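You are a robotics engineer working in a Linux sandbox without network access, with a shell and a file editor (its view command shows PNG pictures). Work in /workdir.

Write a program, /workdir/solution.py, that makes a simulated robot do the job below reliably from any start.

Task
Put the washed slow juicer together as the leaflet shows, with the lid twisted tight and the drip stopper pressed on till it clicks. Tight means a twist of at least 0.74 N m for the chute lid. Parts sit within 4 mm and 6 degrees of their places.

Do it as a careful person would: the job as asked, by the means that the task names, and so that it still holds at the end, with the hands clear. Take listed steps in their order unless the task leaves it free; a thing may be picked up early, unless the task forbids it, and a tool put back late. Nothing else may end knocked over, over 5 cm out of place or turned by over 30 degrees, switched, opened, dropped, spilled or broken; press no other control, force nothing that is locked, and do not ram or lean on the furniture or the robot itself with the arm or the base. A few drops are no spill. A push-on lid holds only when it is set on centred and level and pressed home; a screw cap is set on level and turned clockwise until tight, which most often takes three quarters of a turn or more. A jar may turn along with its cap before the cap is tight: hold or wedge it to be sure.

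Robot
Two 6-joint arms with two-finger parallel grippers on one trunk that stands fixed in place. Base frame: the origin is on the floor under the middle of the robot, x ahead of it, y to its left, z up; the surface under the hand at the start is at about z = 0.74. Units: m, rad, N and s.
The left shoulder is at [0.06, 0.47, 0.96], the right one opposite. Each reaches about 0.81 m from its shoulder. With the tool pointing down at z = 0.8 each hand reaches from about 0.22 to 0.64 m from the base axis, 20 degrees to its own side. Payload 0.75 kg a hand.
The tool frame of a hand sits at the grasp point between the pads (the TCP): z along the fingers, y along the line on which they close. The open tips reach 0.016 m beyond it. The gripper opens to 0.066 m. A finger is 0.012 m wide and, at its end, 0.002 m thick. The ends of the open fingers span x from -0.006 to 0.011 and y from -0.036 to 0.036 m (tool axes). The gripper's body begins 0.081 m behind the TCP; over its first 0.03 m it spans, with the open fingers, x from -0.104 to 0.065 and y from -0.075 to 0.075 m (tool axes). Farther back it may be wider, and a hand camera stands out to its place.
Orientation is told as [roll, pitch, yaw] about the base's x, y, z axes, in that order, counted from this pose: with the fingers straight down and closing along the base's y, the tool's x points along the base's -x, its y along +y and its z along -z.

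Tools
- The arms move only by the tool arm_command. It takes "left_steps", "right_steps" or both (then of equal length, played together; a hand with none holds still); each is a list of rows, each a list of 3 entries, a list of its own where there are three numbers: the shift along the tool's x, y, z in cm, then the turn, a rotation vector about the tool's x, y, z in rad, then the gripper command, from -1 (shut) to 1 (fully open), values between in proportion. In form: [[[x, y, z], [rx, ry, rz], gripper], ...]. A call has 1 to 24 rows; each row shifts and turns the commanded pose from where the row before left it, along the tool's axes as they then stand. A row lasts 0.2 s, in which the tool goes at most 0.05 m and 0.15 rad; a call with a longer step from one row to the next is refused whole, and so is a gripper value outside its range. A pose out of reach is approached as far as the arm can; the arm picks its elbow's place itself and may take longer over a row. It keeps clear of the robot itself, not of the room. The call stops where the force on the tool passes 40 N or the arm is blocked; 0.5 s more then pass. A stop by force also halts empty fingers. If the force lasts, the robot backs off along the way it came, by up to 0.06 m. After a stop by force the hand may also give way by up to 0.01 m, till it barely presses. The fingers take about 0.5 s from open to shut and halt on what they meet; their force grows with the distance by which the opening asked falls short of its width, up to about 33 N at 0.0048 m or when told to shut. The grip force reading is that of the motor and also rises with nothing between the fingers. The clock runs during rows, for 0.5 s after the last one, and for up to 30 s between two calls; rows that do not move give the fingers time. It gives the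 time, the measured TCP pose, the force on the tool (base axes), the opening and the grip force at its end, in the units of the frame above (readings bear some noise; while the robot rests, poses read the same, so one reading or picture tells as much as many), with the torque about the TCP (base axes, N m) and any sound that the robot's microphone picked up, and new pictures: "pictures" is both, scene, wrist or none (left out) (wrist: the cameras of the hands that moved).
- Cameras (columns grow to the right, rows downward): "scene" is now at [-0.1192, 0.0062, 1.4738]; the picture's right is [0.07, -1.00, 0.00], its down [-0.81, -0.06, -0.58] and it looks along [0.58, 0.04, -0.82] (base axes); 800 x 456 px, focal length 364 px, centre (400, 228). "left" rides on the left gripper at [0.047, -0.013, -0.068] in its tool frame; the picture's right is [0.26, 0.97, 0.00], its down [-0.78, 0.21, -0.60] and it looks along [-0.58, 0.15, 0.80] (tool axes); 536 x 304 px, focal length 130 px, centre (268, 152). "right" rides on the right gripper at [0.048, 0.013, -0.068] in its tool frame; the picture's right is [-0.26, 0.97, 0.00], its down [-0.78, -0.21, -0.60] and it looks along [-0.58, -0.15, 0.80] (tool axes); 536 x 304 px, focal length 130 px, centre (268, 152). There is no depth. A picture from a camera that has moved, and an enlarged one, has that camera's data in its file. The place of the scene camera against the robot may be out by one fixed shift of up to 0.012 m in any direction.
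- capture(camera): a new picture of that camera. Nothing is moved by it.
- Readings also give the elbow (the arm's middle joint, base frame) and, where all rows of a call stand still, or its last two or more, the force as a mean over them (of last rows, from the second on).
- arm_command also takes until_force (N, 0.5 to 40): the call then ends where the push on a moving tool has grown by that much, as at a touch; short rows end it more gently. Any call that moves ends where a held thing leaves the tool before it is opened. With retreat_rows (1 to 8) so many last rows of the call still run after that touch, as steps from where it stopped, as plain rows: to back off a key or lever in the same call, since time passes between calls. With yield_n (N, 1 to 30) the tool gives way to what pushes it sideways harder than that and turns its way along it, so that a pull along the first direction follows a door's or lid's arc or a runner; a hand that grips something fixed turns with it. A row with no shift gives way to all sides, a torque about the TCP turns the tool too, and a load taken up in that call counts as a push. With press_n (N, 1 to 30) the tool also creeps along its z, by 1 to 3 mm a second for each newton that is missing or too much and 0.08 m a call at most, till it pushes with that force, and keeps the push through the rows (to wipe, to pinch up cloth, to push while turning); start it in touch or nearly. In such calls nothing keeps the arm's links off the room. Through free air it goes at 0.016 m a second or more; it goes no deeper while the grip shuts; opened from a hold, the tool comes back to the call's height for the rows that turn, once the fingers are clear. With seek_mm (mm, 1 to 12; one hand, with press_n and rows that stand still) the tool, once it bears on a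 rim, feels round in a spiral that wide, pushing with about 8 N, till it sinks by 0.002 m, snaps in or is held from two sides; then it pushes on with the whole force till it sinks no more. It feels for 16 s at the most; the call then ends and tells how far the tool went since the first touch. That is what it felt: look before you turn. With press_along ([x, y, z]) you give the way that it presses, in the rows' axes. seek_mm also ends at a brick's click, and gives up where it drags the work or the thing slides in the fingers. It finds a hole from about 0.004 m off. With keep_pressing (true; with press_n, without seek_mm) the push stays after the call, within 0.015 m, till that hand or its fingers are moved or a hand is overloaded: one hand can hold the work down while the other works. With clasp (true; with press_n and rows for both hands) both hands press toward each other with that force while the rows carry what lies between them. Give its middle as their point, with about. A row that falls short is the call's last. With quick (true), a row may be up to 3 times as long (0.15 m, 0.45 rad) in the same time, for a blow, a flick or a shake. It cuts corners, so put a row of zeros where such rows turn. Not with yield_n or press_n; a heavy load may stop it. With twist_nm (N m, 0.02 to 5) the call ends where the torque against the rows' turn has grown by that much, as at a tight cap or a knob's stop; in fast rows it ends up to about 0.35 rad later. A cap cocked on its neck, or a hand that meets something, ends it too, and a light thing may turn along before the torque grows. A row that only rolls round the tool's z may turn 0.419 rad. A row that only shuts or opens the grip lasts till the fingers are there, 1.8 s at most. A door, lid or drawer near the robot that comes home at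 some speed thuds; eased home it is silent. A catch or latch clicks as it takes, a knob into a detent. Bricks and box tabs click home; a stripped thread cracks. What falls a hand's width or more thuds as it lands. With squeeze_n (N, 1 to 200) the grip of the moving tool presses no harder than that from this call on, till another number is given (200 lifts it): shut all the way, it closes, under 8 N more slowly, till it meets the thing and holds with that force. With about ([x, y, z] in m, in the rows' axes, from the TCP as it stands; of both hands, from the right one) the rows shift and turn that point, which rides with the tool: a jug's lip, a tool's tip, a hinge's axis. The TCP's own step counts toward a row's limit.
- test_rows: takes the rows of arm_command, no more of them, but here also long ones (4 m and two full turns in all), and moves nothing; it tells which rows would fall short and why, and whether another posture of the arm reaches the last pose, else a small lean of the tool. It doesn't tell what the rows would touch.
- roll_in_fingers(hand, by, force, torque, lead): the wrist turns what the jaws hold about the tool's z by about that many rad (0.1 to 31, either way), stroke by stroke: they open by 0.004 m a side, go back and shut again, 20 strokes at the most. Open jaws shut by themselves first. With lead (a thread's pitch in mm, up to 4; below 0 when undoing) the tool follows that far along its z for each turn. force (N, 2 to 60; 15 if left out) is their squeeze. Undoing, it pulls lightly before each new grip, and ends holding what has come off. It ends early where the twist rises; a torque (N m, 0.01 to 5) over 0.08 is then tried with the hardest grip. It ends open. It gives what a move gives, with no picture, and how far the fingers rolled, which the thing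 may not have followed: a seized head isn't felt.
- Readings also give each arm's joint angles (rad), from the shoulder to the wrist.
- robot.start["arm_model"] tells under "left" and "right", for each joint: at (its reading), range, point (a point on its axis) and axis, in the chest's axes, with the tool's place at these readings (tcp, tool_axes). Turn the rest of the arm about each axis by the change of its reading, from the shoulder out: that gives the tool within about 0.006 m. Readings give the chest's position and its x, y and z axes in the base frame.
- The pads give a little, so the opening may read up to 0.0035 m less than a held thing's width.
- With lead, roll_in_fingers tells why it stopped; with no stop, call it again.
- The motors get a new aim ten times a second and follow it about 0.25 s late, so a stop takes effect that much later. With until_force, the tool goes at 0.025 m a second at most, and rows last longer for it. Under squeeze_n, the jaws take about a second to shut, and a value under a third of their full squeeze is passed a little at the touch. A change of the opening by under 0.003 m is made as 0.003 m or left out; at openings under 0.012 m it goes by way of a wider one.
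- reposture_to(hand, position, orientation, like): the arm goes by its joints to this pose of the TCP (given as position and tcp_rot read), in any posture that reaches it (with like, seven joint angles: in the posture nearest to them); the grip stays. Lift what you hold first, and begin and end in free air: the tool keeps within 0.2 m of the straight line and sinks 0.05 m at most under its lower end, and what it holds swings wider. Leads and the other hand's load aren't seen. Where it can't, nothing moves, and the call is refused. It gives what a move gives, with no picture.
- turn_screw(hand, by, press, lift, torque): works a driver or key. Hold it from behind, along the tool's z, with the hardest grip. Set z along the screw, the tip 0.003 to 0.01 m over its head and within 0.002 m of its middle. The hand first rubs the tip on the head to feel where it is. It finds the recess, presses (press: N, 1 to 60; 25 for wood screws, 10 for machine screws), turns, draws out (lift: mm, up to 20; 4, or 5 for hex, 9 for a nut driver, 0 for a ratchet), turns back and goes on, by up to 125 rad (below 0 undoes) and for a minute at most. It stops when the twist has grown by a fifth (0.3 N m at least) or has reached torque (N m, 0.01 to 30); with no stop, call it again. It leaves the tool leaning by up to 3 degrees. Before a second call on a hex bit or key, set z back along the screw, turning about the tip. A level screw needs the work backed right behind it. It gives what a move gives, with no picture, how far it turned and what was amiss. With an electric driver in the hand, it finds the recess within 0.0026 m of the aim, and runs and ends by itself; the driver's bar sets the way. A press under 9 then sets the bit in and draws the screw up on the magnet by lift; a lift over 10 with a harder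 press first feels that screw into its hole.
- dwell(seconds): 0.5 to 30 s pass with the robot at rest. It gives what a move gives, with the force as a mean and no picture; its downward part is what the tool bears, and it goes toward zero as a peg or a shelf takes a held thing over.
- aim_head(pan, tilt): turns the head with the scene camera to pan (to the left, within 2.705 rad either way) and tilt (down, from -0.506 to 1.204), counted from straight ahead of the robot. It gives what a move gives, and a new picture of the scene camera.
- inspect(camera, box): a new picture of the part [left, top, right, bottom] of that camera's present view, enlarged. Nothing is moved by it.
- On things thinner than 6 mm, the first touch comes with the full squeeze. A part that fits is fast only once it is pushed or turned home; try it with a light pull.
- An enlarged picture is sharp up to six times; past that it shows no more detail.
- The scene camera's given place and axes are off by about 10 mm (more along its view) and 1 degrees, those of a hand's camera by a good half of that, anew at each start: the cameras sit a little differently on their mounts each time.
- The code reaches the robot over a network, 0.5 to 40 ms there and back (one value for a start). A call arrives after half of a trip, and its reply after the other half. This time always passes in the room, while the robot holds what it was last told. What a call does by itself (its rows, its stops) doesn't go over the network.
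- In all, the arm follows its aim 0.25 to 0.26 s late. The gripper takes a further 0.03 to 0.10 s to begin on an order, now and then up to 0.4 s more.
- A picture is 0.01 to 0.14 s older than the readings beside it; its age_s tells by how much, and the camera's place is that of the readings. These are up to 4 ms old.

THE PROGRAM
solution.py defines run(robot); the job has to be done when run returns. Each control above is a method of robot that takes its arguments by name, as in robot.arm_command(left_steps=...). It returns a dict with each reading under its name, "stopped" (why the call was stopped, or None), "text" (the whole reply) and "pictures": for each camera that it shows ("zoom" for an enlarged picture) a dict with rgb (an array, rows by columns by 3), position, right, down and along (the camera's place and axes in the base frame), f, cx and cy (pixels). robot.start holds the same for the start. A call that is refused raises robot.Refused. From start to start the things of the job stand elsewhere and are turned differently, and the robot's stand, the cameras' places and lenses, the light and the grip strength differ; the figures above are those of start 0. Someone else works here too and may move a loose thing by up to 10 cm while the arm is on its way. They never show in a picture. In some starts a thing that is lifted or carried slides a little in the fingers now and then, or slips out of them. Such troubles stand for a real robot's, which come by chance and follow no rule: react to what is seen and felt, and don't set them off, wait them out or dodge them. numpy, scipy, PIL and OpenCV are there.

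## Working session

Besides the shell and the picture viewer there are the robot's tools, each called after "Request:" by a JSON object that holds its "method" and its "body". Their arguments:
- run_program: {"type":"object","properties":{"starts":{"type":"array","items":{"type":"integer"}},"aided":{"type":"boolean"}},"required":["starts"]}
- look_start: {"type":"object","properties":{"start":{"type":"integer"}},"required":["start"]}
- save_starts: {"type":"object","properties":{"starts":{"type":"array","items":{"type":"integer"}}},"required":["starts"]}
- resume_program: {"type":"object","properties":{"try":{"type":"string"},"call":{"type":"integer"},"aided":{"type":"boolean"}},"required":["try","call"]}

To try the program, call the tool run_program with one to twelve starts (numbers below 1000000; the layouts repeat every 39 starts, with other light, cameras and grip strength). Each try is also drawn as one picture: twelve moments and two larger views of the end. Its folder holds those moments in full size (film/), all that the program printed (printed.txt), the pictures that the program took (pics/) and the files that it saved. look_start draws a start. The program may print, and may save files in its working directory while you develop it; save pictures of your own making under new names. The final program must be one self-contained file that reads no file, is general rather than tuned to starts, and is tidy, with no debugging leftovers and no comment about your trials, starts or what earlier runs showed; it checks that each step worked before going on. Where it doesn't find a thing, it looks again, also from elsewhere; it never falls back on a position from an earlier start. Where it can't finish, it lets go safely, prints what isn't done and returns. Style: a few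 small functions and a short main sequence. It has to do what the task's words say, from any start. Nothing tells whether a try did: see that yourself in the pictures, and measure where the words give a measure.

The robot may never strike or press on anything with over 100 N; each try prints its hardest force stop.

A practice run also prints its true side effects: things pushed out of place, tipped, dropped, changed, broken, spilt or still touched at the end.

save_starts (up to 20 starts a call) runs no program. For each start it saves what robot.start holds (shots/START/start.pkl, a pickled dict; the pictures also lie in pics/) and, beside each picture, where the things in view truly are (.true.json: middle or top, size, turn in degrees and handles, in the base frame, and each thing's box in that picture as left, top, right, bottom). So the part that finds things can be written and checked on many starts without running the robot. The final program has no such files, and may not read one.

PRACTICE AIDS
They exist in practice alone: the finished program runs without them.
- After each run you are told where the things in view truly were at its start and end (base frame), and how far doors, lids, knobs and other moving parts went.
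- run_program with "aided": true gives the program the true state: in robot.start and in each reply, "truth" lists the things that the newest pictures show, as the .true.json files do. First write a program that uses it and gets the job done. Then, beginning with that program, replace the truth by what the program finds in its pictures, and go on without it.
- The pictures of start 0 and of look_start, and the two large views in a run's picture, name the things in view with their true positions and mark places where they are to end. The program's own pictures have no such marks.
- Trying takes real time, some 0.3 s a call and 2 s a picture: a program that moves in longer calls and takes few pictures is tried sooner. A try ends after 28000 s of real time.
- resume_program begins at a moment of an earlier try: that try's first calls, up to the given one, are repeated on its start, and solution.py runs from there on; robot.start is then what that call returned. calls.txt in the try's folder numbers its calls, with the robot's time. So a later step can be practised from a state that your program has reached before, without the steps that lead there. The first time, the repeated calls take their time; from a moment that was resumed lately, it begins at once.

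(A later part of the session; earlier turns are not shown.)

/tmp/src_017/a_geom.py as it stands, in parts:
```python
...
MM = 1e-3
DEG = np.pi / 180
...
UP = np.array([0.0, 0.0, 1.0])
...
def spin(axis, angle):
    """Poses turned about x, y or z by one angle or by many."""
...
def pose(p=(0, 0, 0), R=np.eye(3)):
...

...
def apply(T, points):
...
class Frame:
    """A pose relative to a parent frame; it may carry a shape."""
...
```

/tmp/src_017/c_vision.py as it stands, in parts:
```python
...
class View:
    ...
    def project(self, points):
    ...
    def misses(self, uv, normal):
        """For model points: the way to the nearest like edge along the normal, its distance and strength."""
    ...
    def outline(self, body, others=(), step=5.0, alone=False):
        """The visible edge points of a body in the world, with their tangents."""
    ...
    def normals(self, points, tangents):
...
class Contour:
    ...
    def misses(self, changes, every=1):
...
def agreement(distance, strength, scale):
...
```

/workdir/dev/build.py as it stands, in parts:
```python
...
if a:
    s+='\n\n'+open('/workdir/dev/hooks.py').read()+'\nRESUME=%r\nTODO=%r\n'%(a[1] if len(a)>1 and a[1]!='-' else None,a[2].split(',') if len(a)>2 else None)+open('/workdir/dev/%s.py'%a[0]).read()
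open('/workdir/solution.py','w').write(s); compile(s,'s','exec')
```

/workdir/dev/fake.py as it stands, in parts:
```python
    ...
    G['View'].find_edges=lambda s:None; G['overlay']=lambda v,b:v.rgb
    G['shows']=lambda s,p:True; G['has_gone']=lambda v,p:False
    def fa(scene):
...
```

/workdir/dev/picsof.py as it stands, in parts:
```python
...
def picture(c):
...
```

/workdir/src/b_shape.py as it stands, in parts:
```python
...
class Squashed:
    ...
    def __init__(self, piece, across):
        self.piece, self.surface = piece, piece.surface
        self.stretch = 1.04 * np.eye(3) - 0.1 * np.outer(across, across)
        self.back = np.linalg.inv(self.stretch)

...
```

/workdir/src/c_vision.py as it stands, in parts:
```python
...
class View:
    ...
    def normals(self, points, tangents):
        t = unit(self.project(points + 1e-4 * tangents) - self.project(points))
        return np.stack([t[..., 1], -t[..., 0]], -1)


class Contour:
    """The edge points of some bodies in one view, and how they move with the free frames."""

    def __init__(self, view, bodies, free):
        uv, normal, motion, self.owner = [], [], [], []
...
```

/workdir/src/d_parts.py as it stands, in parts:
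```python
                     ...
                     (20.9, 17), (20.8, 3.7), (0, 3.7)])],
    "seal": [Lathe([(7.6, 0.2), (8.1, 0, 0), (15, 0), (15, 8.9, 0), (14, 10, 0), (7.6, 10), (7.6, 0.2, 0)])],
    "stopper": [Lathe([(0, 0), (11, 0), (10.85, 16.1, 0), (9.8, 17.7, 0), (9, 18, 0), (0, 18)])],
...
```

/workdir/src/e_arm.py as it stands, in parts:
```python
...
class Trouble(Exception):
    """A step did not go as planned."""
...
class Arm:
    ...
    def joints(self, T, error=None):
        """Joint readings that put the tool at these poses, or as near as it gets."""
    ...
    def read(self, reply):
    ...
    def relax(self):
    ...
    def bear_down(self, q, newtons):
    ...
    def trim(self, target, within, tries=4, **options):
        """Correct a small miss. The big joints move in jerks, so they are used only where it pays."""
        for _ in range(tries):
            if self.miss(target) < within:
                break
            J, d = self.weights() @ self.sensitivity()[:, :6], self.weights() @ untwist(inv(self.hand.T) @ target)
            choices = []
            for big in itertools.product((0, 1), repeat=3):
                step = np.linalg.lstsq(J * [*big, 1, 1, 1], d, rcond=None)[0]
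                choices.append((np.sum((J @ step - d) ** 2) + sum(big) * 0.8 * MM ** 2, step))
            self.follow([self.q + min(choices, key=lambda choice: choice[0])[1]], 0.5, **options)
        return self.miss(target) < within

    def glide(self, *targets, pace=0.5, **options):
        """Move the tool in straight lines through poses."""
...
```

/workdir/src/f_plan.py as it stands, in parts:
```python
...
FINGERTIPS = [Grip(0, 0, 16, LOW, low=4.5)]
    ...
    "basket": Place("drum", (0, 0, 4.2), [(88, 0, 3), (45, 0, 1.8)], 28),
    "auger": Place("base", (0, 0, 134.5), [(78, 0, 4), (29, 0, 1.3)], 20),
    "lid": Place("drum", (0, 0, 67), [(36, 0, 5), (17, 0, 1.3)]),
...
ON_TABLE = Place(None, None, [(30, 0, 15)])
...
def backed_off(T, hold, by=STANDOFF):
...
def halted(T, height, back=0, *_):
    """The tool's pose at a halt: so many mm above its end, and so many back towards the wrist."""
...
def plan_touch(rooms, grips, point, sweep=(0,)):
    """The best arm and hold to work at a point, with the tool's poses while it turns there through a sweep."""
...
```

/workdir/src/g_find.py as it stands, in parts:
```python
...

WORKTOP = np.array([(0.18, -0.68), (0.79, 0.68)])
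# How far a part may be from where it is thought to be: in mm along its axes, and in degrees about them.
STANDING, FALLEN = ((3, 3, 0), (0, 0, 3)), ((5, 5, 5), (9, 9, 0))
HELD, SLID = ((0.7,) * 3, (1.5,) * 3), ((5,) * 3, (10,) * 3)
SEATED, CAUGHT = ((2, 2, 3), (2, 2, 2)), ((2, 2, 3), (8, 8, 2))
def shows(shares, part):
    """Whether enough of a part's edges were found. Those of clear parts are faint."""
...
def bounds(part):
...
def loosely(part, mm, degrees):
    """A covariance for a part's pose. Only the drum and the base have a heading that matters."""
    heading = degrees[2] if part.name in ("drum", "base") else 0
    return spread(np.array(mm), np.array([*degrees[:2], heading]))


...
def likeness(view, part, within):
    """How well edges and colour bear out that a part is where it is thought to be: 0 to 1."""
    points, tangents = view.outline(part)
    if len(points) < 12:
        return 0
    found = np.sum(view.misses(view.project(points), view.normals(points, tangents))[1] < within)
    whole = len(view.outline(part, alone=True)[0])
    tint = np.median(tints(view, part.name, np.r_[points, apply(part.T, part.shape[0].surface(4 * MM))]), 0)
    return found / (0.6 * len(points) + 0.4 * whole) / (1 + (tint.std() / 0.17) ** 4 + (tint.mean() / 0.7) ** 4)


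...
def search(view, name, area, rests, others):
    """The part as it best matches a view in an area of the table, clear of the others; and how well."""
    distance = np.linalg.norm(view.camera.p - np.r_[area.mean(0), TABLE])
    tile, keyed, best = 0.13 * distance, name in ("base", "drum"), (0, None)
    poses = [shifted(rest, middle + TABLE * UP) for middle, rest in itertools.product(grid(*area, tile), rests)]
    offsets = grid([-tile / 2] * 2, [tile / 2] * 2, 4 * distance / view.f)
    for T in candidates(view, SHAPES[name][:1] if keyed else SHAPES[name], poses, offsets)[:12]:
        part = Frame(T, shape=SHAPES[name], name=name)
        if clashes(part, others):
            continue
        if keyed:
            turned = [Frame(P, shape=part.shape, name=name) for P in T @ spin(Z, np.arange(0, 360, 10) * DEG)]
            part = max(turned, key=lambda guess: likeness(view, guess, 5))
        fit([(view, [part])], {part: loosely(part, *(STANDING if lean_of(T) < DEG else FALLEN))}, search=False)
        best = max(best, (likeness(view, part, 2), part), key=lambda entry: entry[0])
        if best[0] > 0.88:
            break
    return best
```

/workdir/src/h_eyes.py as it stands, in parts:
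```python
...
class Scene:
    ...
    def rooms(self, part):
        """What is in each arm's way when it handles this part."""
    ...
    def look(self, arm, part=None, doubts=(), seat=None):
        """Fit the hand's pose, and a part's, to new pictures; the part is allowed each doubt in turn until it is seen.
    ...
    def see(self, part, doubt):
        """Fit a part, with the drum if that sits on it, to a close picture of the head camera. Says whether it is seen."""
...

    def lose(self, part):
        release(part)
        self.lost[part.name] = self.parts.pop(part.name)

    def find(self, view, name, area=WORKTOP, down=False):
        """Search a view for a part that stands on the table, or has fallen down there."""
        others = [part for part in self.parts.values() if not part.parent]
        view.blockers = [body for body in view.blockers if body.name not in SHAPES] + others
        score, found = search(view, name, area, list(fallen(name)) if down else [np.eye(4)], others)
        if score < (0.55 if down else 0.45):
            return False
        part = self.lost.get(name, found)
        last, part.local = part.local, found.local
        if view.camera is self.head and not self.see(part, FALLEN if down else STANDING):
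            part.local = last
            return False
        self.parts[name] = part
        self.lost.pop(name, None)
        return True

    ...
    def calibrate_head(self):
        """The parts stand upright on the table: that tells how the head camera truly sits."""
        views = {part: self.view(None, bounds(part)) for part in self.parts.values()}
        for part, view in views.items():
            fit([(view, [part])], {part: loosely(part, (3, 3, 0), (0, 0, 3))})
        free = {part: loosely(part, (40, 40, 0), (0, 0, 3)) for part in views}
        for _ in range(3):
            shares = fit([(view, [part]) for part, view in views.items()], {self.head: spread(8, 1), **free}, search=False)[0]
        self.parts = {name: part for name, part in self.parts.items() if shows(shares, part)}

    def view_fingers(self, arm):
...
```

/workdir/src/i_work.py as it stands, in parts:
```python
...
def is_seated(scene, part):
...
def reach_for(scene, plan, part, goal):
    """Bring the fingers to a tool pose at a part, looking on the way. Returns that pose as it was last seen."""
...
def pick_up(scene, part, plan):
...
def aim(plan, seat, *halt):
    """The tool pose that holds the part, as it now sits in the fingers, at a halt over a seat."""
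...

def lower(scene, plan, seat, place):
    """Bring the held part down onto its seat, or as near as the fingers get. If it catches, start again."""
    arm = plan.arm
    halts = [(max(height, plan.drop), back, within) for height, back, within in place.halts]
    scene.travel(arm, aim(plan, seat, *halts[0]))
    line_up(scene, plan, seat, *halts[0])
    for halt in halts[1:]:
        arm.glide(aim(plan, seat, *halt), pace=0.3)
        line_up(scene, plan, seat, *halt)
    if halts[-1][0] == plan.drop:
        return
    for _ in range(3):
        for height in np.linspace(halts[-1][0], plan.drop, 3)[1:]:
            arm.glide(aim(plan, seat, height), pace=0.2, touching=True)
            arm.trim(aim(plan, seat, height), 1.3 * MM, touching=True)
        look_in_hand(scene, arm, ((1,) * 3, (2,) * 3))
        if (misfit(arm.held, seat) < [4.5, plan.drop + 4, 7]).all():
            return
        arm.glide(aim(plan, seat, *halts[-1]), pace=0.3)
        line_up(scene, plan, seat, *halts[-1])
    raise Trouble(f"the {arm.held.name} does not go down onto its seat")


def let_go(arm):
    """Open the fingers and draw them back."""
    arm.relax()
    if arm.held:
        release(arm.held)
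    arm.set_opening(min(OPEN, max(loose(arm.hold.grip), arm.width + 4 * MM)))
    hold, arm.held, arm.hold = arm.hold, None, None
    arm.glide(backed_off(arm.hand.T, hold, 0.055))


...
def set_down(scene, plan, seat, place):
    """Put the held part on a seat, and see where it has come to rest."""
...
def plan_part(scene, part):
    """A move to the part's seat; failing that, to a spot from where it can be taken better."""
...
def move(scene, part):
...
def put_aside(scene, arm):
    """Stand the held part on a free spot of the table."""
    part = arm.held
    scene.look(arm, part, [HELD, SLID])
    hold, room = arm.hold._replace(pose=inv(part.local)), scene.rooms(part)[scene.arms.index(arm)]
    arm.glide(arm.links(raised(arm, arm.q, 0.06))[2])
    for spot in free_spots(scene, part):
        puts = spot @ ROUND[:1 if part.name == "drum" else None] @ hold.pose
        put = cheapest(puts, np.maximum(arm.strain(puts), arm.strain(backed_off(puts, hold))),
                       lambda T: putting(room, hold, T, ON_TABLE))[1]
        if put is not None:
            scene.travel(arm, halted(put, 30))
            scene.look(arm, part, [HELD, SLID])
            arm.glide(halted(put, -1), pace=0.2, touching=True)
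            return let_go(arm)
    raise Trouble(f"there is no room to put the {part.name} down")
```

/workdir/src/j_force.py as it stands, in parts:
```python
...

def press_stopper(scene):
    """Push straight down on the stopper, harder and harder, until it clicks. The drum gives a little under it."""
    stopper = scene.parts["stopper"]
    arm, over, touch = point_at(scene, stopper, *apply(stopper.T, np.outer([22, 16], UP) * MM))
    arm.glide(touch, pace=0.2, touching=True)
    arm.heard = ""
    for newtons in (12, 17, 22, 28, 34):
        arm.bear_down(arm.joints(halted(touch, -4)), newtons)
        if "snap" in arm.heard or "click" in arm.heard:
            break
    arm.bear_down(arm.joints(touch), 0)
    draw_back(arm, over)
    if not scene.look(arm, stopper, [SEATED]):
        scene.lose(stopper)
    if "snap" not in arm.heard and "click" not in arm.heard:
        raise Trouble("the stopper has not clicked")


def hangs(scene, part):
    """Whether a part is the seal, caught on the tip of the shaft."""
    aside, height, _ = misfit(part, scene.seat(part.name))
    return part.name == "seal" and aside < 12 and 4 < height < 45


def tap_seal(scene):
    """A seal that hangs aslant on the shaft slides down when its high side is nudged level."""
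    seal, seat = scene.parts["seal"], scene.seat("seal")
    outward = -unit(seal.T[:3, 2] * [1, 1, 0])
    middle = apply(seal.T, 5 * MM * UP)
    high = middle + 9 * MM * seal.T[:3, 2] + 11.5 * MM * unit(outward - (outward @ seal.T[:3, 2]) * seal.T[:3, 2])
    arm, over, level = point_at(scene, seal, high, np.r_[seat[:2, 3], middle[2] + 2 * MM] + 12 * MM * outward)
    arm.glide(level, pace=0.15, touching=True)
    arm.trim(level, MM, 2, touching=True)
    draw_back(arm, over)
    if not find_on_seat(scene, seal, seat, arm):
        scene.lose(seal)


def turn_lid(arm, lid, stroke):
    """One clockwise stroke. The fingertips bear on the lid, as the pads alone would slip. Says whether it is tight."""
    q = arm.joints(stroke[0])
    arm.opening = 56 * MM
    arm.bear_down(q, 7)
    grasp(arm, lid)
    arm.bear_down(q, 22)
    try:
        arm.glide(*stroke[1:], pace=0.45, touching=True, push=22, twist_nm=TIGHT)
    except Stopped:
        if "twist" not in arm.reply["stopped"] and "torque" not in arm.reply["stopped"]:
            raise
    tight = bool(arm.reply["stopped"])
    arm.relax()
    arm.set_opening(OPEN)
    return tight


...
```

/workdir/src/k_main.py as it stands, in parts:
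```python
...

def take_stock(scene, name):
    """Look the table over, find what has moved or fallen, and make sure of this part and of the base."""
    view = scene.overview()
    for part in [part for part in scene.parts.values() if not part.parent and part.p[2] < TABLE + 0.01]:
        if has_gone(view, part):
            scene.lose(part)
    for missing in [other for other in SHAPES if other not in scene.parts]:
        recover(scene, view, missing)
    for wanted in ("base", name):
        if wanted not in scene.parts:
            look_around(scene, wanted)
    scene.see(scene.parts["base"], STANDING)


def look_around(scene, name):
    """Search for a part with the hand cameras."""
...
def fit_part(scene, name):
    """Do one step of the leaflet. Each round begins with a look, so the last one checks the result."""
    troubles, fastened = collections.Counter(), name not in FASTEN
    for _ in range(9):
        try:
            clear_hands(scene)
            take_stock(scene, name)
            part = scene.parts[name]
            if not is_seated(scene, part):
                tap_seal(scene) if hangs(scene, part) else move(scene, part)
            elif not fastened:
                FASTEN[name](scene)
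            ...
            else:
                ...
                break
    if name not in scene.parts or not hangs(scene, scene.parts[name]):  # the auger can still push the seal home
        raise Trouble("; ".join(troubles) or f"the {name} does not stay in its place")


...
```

```bash
cd /workdir; cat dev/picsof.py; for s in 16 19 11 1 9 10 6 12 14; do echo "== $s"; awk '/STATE seal/{f=1} f' runs/019_start$s/log.txt | grep -E "PLAN|set_down|tap_seal|TROUBLE|take_stock|lose|DONE" | cut -c1-150 | head -12; done
```

```text
from lib import *
import json,re
def calls(run):
    "call number -> (kind, args text, readings dict, picture dict)"
    out={};cur=None
    for l in open(f'/workdir/runs/{run}/raw.txt'):
        m=re.match(r'(\d+) (\w+) (\{.*)',l)
        if m: cur=out[int(m.group(1))]=dict(kind=m.group(2),args=m.group(3)); continue
        m=re.match(r' ?([\w ]+): (\[.*\]|[-\d.]+)$',l.strip())
        if m and cur is not None: cur[m.group(1)]=json.loads(m.group(2))
    files=sorted(glob.glob(f'/workdir/runs/{run}/pics/*_zoom.png'),key=lambda f:int(os.path.basename(f).split('_')[0]))
    ins=[n for n in out if out[n]['kind']=='inspect']
    assert len(files)==len(ins),(len(files),len(ins))
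    for n,f in zip(ins,files): out[n]['file']=f
    return out
def picture(c):
    P=json.load(open(c['file'][:-3]+'json')); P['rgb']=cv2.imread(c['file'])[...,::-1].copy(); return P
def reading(C,n,hand):
    while hand+'_position' not in C[n]: n-=1
    r=C[n]; return pose(r[hand+'_position'],Rotation.from_euler('xyz',r[hand+'_tcp_rot']).as_matrix())@DOWN, r[hand+'_grip_width'], r[hand+'_grip_force']
class Squashed:
    def __init__(self, piece, factors): self.piece, self.factors, self.surface = piece, np.array(factors), piece.surface
    def edges(self, eye, spacing):
        points, tangents = self.piece.edges(eye / self.factors, spacing)
        return [p * self.factors for p in points], [unit(t * self.factors) for t in tangents]
    def hides(self, eye, points): return self.piece.hides(eye / self.factors, points / self.factors)
== 16
141 172s - take_stock seal misfit [ 209.5 -125.5    0. ] | true 398 -48 z0..10 t0 y179 | base base 564.9 37.4 z-0.0 t0.0 y-84 true 571 19 z0..182 t0 y
141 172s PLAN seal left lean 38 flip 1 pinch 0 cost 20.8 drop 49 2.0s
178 212s - lose seal 0.0s
178 212s - set_down  14.0s
186 228s - take_stock seal misfit [ 4.  31.4 36.5] | true 590 25 z132..175 t64 y-157 | base base 565.0 37.4 z-0.0 t0.0 y-84 true 571 19 z0..182 t0 y-8
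186 228s TROUBLE in plan_touch Trouble neither hand gets there
189 228s - take_stock seal misfit [ 4.  31.4 36.5] | true 590 25 z132..175 t64 y-157 | base base 564.9 37.3 z-0.0 t0.0 y-84 true 571 19 z0..182 t0 y-8
189 228s TROUBLE in plan_touch Trouble neither hand gets there
192 228s - take_stock seal misfit [ 4.  31.4 36.5] | true 590 25 z132..175 t64 y-157 | base base 564.9 37.4 z-0.0 t0.0 y-84 true 571 19 z0..182 t0 y-8
192 228s TROUBLE in plan_touch Trouble neither hand gets there
192 228s DONE seal [ 4.  31.4 36.5] | true 590 25 z132..175 t64 y-157
== 19
140 161s - take_stock seal misfit [ 293.7 -125.5    0. ] | true 364 209 z0..10 t0 y91 | base base 575.1 39.4 z0.0 t0.0 y-84 true 563 16 z0..182 t0 y-8
140 161s PLAN seal left lean 38 flip 1 pinch 0 cost 20.1 drop 49 1.5s
172 200s - set_down  7.5s
177 211s - take_stock seal misfit [ 1.8 23.7 24.4] | true 586 18 z142..167 t25 y-105 | base base 575.1 39.5 z0.0 t0.0 y-84 true 563 16 z0..182 t0 y-85
177 211s TROUBLE in plan_touch Trouble neither hand gets there
180 211s - take_stock seal misfit [ 1.8 23.7 24.4] | true 586 18 z142..167 t25 y-105 | base base 575.1 39.4 z0.0 t0.0 y-84 true 563 16 z0..182 t0 y-85
180 211s TROUBLE in plan_touch Trouble neither hand gets there
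183 211s - take_stock seal misfit [ 1.7 23.7 24.4] | true 586 18 z142..167 t25 y-105 | base base 575.1 39.5 z0.0 t0.0 y-84 true 563 16 z0..182 t0 y-85
183 211s TROUBLE in plan_touch Trouble neither hand gets there
183 211s DONE seal [ 1.7 23.7 24.4] | true 586 18 z142..167 t25 y-105
== 11
167 235s - take_stock seal misfit [ 397.6 -125.5    0. ] | true 205 231 z0..10 t0 y170 | base base 505.4 20.3 z0.0 t0.0 y-87 true 503 -3 z0..182 t0 y-
167 235s PLAN seal None 9.4s
167 235s PLAN seal None 5.2s
167 235s PLAN seal left lean 6 flip 0 pinch 0 cost 3.6 drop 0 8.2s
167 235s PLAN seal left lean 28 flip 1 pinch 0 cost 16.8 drop 39 4.2s
173 270s - lose seal 0.0s
173 270s TROUBLE in pick_up Trouble the seal is not where it was
182 283s - take_stock seal misfit [ 388.  -125.5    0. ] | true 266 284 z0..10 t0 y170 | base base 505.3 20.3 z0.0 t0.0 y-87 true 503 -3 z0..182 t0 y-
182 283s PLAN seal left lean 28 flip 1 pinch 0 cost 17.1 drop 39 5.1s
229 338s - set_down  13.6s
234 350s - take_stock seal misfit [ 1.1 24.3 32.3] | true 525 -4 z142..167 t34 y-73 | base base 505.3 20.3 z0.0 t0.0 y-87 true 503 -3 z0..182 t0 y-89 
247 368s - tap_seal  6.7s
== 1
158 188s - take_stock seal misfit [ 348.2 -125.5    0. ] | true 292 245 z0..10 t0 y-19 | base base 470.2 -14.9 z0.0 t0.0 y-90 true 482 -29 z0..182 t0 
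158 188s PLAN seal left lean 28 flip 1 pinch 0 cost 16.8 drop 40 2.9s
187 227s - set_down  8.7s
192 240s - take_stock seal misfit [ 0.8 25.7 41.8] | true 510 -31 z138..173 t42 y-173 | base base 470.2 -14.8 z0.0 t0.0 y-90 true 482 -29 z0..182 t0 y
210 265s - tap_seal  9.2s
214 271s - take_stock seal misfit [0.9 0.2 0.4] | true 507 -29 z126..136 t0 y166 | base base 470.2 -14.9 z0.0 t0.0 y-90 true 482 -29 z0..182 t0 y-91 2
214 271s DONE seal [0.9 0.2 0.4] | true 507 -29 z126..136 t0 y166
== 9
135 161s - take_stock seal misfit [ 253.3 -125.5    0. ] | true 308 125 z0..10 t0 y-105 | base base 517.5 0.3 z-0.0 t0.0 y-95 true 507 6 z0..182 t0 y-
135 161s PLAN seal left lean 28 flip 1 pinch 0 cost 17.0 drop 40 5.9s
179 211s - set_down  13.2s
184 225s - take_stock seal misfit [ 0.6 21.8 14.4] | true 531 4 z142..162 t15 y120 | base base 517.5 0.3 z-0.0 t0.0 y-95 true 507 6 z0..182 t0 y-95 2.
184 225s TROUBLE in plan_touch Trouble neither hand gets there
187 225s - take_stock seal misfit [ 0.6 21.8 14.4] | true 531 4 z142..162 t15 y120 | base base 517.5 0.3 z-0.0 t0.0 y-95 true 507 6 z0..182 t0 y-95 2.
187 225s TROUBLE in plan_touch Trouble neither hand gets there
190 225s - take_stock seal misfit [ 0.6 21.8 14.4] | true 531 4 z142..162 t15 y120 | base base 517.5 0.3 z-0.0 t0.0 y-95 true 507 6 z0..182 t0 y-95 2.
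190 225s TROUBLE in plan_touch Trouble neither hand gets there
190 225s DONE seal [ 0.6 21.8 14.4] | true 531 4 z142..162 t15 y120
== 10
138 160s - take_stock seal misfit [ 322.  -125.5    0. ] | true 267 169 z0..10 t0 y-42 | base base 525.7 6.1 z0.0 t0.0 y-99 true 521 11 z0..182 t0 y-9
138 160s PLAN seal left lean 30 flip 1 pinch 0 cost 17.3 drop 40 4.8s
169 201s - set_down  6.7s
174 211s - take_stock seal misfit [0.7 0.2 0.4] | true 545 7 z126..136 t0 y-179 | base base 525.7 6.1 z0.0 t0.0 y-99 true 521 11 z0..182 t0 y-99 2.0s
174 211s DONE seal [0.7 0.2 0.4] | true 545 7 z126..136 t0 y-179
== 6
134 165s - take_stock seal misfit [ 276.4 -125.5    0. ] | true 317 150 z0..10 t0 y-6 | base base 485.2 -47.0 z0.0 t0.0 y-90 true 493 -40 z0..182 t0 y
134 165s PLAN seal right lean 26 flip 1 pinch 0 cost 18.6 drop 37 6.3s
175 212s - set_down  9.8s
179 220s - take_stock seal misfit [ 0.6 22.2 17.8] | true 518 -41 z142..164 t18 y-13 | base base 485.2 -47.0 z0.0 t0.0 y-90 true 493 -40 z0..182 t0 y-
195 240s - tap_seal  6.5s
199 246s - take_stock seal misfit [ 1.1 -0.1  0.5] | true 518 -40 z126..136 t0 y-16 | base base 485.2 -47.0 z0.0 t0.0 y-90 true 493 -40 z0..182 t0 y-9
199 246s DONE seal [ 1.1 -0.1  0.5] | true 518 -40 z126..136 t0 y-16
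== 12
164 211s - take_stock seal misfit [ 272.4 -125.5    0. ] | true 289 137 z0..10 t0 y-178 | base base 466.9 -51.5 z0.0 t0.0 y-90 true 464 -49 z0..182 t0
164 211s PLAN seal right lean 20 flip 1 pinch 0 cost 16.3 drop 30 11.2s
203 266s - set_down  12.5s
207 276s - take_stock seal misfit [ 0.8 24.3 28.5] | true 488 -47 z141..168 t29 y-172 | base base 466.9 -51.5 z0.0 t0.0 y-90 true 464 -49 z0..182 t0 y
223 297s - tap_seal  6.5s
227 303s - take_stock seal misfit [1.3 0.1 0.3] | true 489 -49 z126..136 t0 y-157 | base base 466.9 -51.5 z0.0 t0.0 y-90 true 464 -49 z0..182 t0 y-90 
227 303s DONE seal [1.3 0.1 0.3] | true 489 -49 z126..136 t0 y-157
== 14
149 155s - take_stock seal misfit [ 237.9 -125.5    0. ] | true 276 -110 z0..10 t0 y179 | base base 468.0 -17.9 z0.0 t0.0 y-99 true 471 -14 z0..182 t0
149 155s PLAN seal right lean 20 flip 1 pinch 0 cost 13.4 drop 30 8.7s
198 213s - set_down  14.1s
202 222s - take_stock seal misfit [ 1.  21.9 46.6] | true 497 -13 z136..174 t49 y4 | base base 468.0 -17.9 z0.0 t0.0 y-99 true 471 -14 z0..182 t0 y-98
212 243s TROUBLE in tap_seal Stopped the right arm was stopped: stopped in row 20 (right hand): the force on the tool passed its limit at 40 N (the re
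218 249s - lose base 0.0s
220 249s - take_stock seal misfit [131.4  25.4  48.8] | true 415 -113 z135..174 t51 y-10 | base base 385.4 -111.2 z0.0 t0.0 y-113 true 390 -109 z0..18
220 249s PLAN seal left lean 34 flip 1 pinch 0 cost 19.9 drop 46 2.2s
224 286s - lose seal 0.0s
224 286s TROUBLE in pick_up Trouble the seal is not where it was
275 402s - take_stock seal misfit [ 567.7 -108.9   88.1] | true 415 -113 z135..174 t51 y-10 | base base 385.4 -111.2 z0.0 t0.0 y-113 true 390 -109 z0.
275 402s PLAN seal None 4.0s
```

```bash
cd /workdir; python3 - <<'E'
import re
def sub(f,a,b,n=1):
    s=open(f).read(); assert s.count(a)>=1,(f,a); open(f,'w').write(s.replace(a,b) if n==0 else s.replace(a,b,n))
# trim
sub('src/e_arm.py','''                step = np.linalg.lstsq(J * [*big, 1, 1, 1], d, rcond=None)[0]
''','''                used = J * [*big, 1, 1, 1]
                step = np.linalg.solve(used.T @ used + 0.012 ** 2 * np.eye(6), used.T @ d)
                step /= max(1, np.abs(step).max() / 0.08)
''')
# seal shape
sub('src/b_shape.py','1.04 * np.eye(3) - 0.1 * np.outer(across, across)','np.eye(3) - 0.095 * np.outer(across, across)')
sub('src/d_parts.py','[(7.6, 0.2), (8.1, 0, 0), (15, 0), (15, 8.9, 0), (14, 10, 0), (7.6, 10), (7.6, 0.2, 0)]','[(7.7, 2), (9.7, 0, 0), (15, 0), (15, 8.9, 0), (14, 10, 0), (7.7, 10), (7.7, 2, 0)]')
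sub('src/f_plan.py','[(78, 0, 4), (29, 0, 1.3)], 20','[(78, 0, 4), (46, 0, 2), (29, 0, 1.3)], 20')
# heading
sub('src/c_vision.py','''        return np.stack([t[..., 1], -t[..., 0]], -1)
''','''        return np.stack([t[..., 1], -t[..., 0]], -1)

    def meets(self, body, **options):
        """For each visible edge point of a body: the distance to the nearest like edge, and its strength."""
        points, tangents = self.outline(body, **options)
        return self.misses(self.project(points), self.normals(points, tangents))[1:]
''')
sub('src/g_find.py','''    points, tangents = view.outline(part)
    return len(points) > 15 and np.mean(view.misses(view.project(points), view.normals(points, tangents))[1] < 2) < 0.45
''','''    distances = view.meets(part)[0]
    return len(distances) > 15 and np.mean(distances < 2) < 0.45
''')
sub('src/g_find.py','''WORKTOP = np.array([(0.18, -0.68), (0.79, 0.68)])
''','''WORKTOP = np.array([(0.18, -0.68), (0.79, 0.68)])
KEYED = ("base", "drum")  # the other parts are round
''')
sub('src/g_find.py','''    """A covariance for a part's pose. Only the drum and the base have a heading that matters."""
    heading = degrees[2] if part.name in ("drum", "base") else 0
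''','''    """A covariance for a part's pose."""
    heading = degrees[2] if part.name in KEYED else 0
''')
sub('src/g_find.py','name in ("base", "drum"), (0, None)','name in KEYED, (0, None)')
sub('src/h_eyes.py','''    def lose(self, part):''','''    def orient(self, part):
        """Give a keyed part the heading at which most of its edges are met in a close picture."""
        turned = [Frame(T, shape=part.shape, name=part.name) for T in part.T @ spin(Z, np.arange(0, 360, 4) * DEG)]
        view = self.view(None, np.concatenate([bounds(guess) for guess in turned]))
        scores = [np.sum(agreement(*view.meets(guess, step=9, alone=True), 6) - 0.3) for guess in turned]
        part.local = turned[np.argmax(scores)].local

    def lose(self, part):''')
sub('src/h_eyes.py','''        last, part.local = part.local, found.local
''','''        last, part.local = part.local, found.local
        if name in KEYED and not down:
            self.orient(part)
''')
sub('src/h_eyes.py','''        self.parts = {name: part for name, part in self.parts.items() if shows(shares, part)}
''','''        for name, part in list(self.parts.items()):
            if name in KEYED:
                self.orient(part)
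            if not (self.see(part, STANDING) if name in KEYED else shows(shares, part)):
                del self.parts[name]
''')
# release
sub('src/i_work.py','''    """Open the fingers and draw them back."""
    arm.relax()
''','''    """Open the fingers and draw them back."""
''')
sub('src/i_work.py','''    lower(scene, plan, seat, place)
    let_go(plan.arm)
''','''    lower(scene, plan, seat, place)
    if not plan.drop:
        plan.arm.relax()
    let_go(plan.arm)
''')
sub('src/i_work.py','''            return let_go(arm)
''','''            arm.relax()
            return let_go(arm)
''')
s=open('src/j_force.py').read()
a=s.index('def tap_seal'); b=s.index('def turn_lid')
s=s[:a]+'''def tamp_seal(scene):
    """The fingers do not reach a seal that hangs on the shaft. The auger nudges it down, and goes back to the table."""
    auger = locate(scene, "auger")
    plan, seat, place = plan_part(scene, auger)
    pick_up(scene, auger, plan)
    if place is ON_TABLE:
        return set_down(scene, plan, seat, place)
    scene.lose(scene.parts["seal"])
    lower(scene, plan._replace(drop=max(plan.drop, 11)), seat, place)
    plan.arm.glide(aim(plan, seat, *place.halts[0]), pace=0.3)
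    put_aside(scene, plan.arm)


'''+s[b:]
open('src/j_force.py','w').write(s)
sub('src/k_main.py','''    for wanted in ("base", name):
        if wanted not in scene.parts:
            look_around(scene, wanted)
    scene.see(scene.parts["base"], STANDING)
''','''    scene.see(locate(scene, "base"), STANDING)
    return locate(scene, name)


def locate(scene, name):
    if name not in scene.parts:
        look_around(scene, name)
    return scene.parts[name]
''')
sub('src/k_main.py','''    for _ in range(9):
''','''    for _ in range(10):
''')
sub('src/k_main.py','''            take_stock(scene, name)
            part = scene.parts[name]
            if not is_seated(scene, part):
                tap_seal(scene) if hangs(scene, part) else move(scene, part)
''','''            part = take_stock(scene, name)
            if hangs(scene, part):
                tamp_seal(scene)
            elif not is_seated(scene, part):
                move(scene, part)
''')
sub('src/k_main.py','''    if name not in scene.parts or not hangs(scene, scene.parts[name]):  # the auger can still push the seal home
        raise Trouble("; ".join(troubles) or f"the {name} does not stay in its place")
''','''    raise Trouble("; ".join(troubles) or f"the {name} does not stay in its place")
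''')
sub('dev/hooks.py','tap_seal','tamp_seal')
E
grep -n "point_at\|draw_back" src/*.py
```

```text
src/j_force.py:7:def point_at(scene, part, start, end):
src/j_force.py:16:def draw_back(arm, over):
src/j_force.py:24:    arm, over, touch = point_at(scene, stopper, *apply(stopper.T, np.outer([22, 16], UP) * MM))
src/j_force.py:32:    draw_back(arm, over)
```

```bash
cd /workdir; python3 - <<'E'
def sub(f,a,b):
    s=open(f).read(); assert s.count(a)==1,(f,a); open(f,'w').write(s.replace(a,b))
s=open('src/j_force.py').read()
a=s.index('def point_at'); b=s.index('def hangs')
s=s[:a]+'''def press_stopper(scene):
    """Push straight down on the stopper, harder and harder, until it clicks. The drum gives a little under it."""
    stopper = scene.parts["stopper"]
    plan = plan_touch(scene.rooms(stopper), FINGERTIPS, apply(stopper.T, 16 * MM * UP))
    arm = plan.arm
    arm.opening = 0
    over = reach_for(scene, plan, stopper, halted(plan.take[0], 6))
    arm.glide(halted(over, -6), pace=0.2, touching=True)
    arm.heard = ""
    for newtons in (12, 17, 22, 28, 34):
        arm.bear_down(arm.joints(halted(over, -10)), newtons)
        if clicked := "snap" in arm.heard or "click" in arm.heard:
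            break
    arm.bear_down(arm.joints(halted(over, -6)), 0)
    arm.glide(over, backed_off(over, arm.hold, 0.045), pace=0.3)
    arm.hold = None
    if not scene.look(arm, stopper, [SEATED]):
        scene.lose(stopper)
    if not clicked:
        raise Trouble("the stopper has not clicked")


'''+s[b:]
open('src/j_force.py','w').write(s)
sub('src/h_eyes.py','''        if name in KEYED and not down:
''','''        if view.camera is self.head and name in KEYED and not down:
''')
E
export OMP_NUM_THREADS=1 OPENBLAS_NUM_THREADS=1
sed -i "s/G\['shows'\]=lambda s,p:True;/G['Scene'].orient=lambda s,p:None; G['shows']=lambda s,p:True;/" dev/fake.py
python3 dev/build.py main_log; cat dev/main_log.py | head -30; time python3 dev/fake.py 3 16
```

```text
_run,_fit_part,_survey,_cal,_Scene=run,fit_part,survey,Scene.calibrate_head,Scene
def fit_part(scene,name):
    if TODO and name not in TODO or name in SKIP: return
    save_state(scene,name); _fit_part(scene,name); log('DONE',name,misfit(scene.parts[name],scene.seat(name)),'| true',tr(name))
def cal(scene):
    global QUIET
    log('found',list(scene.parts)); h=scene.head.local; _cal(scene); QUIET=False; log('head',untwist(inv(h)@scene.head.local)/([MM]*3+[DEG]*3))
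    for p in scene.parts.values(): log(est(p),'| true',tr(p.name))
Scene.calibrate_head=cal
SKIP=[]
def run(robot):
    global TR,QUIET,Scene,survey
    TR=robot=Traced(robot); QUIET=not RESUME
    try:
        if RESUME:
            path=find_state(robot,RESUME); scene=load_state(robot,path); Scene=lambda r:scene; survey=lambda s:None
            SKIP.extend(list(PLACES)[:list(PLACES).index(RESUME)])
        _run(robot)
        if robot.start.get('truth'): robot.inspect(camera='scene',box=[250,80,560,257]); log('END',' | '.join(n+' '+str(tr(n)) for n in SHAPES))
        log('cpu %.0f'%time.process_time())
    except Exception:
        log(traceback.format_exc()); print(traceback.format_exc()[-600:])
The juicer is put together.
3 time 366 calls 485 []
The juicer is put together.
16 time 388 calls 483 []
real	1m52.394s
user	1m49.435s
sys	0m0.579s
```

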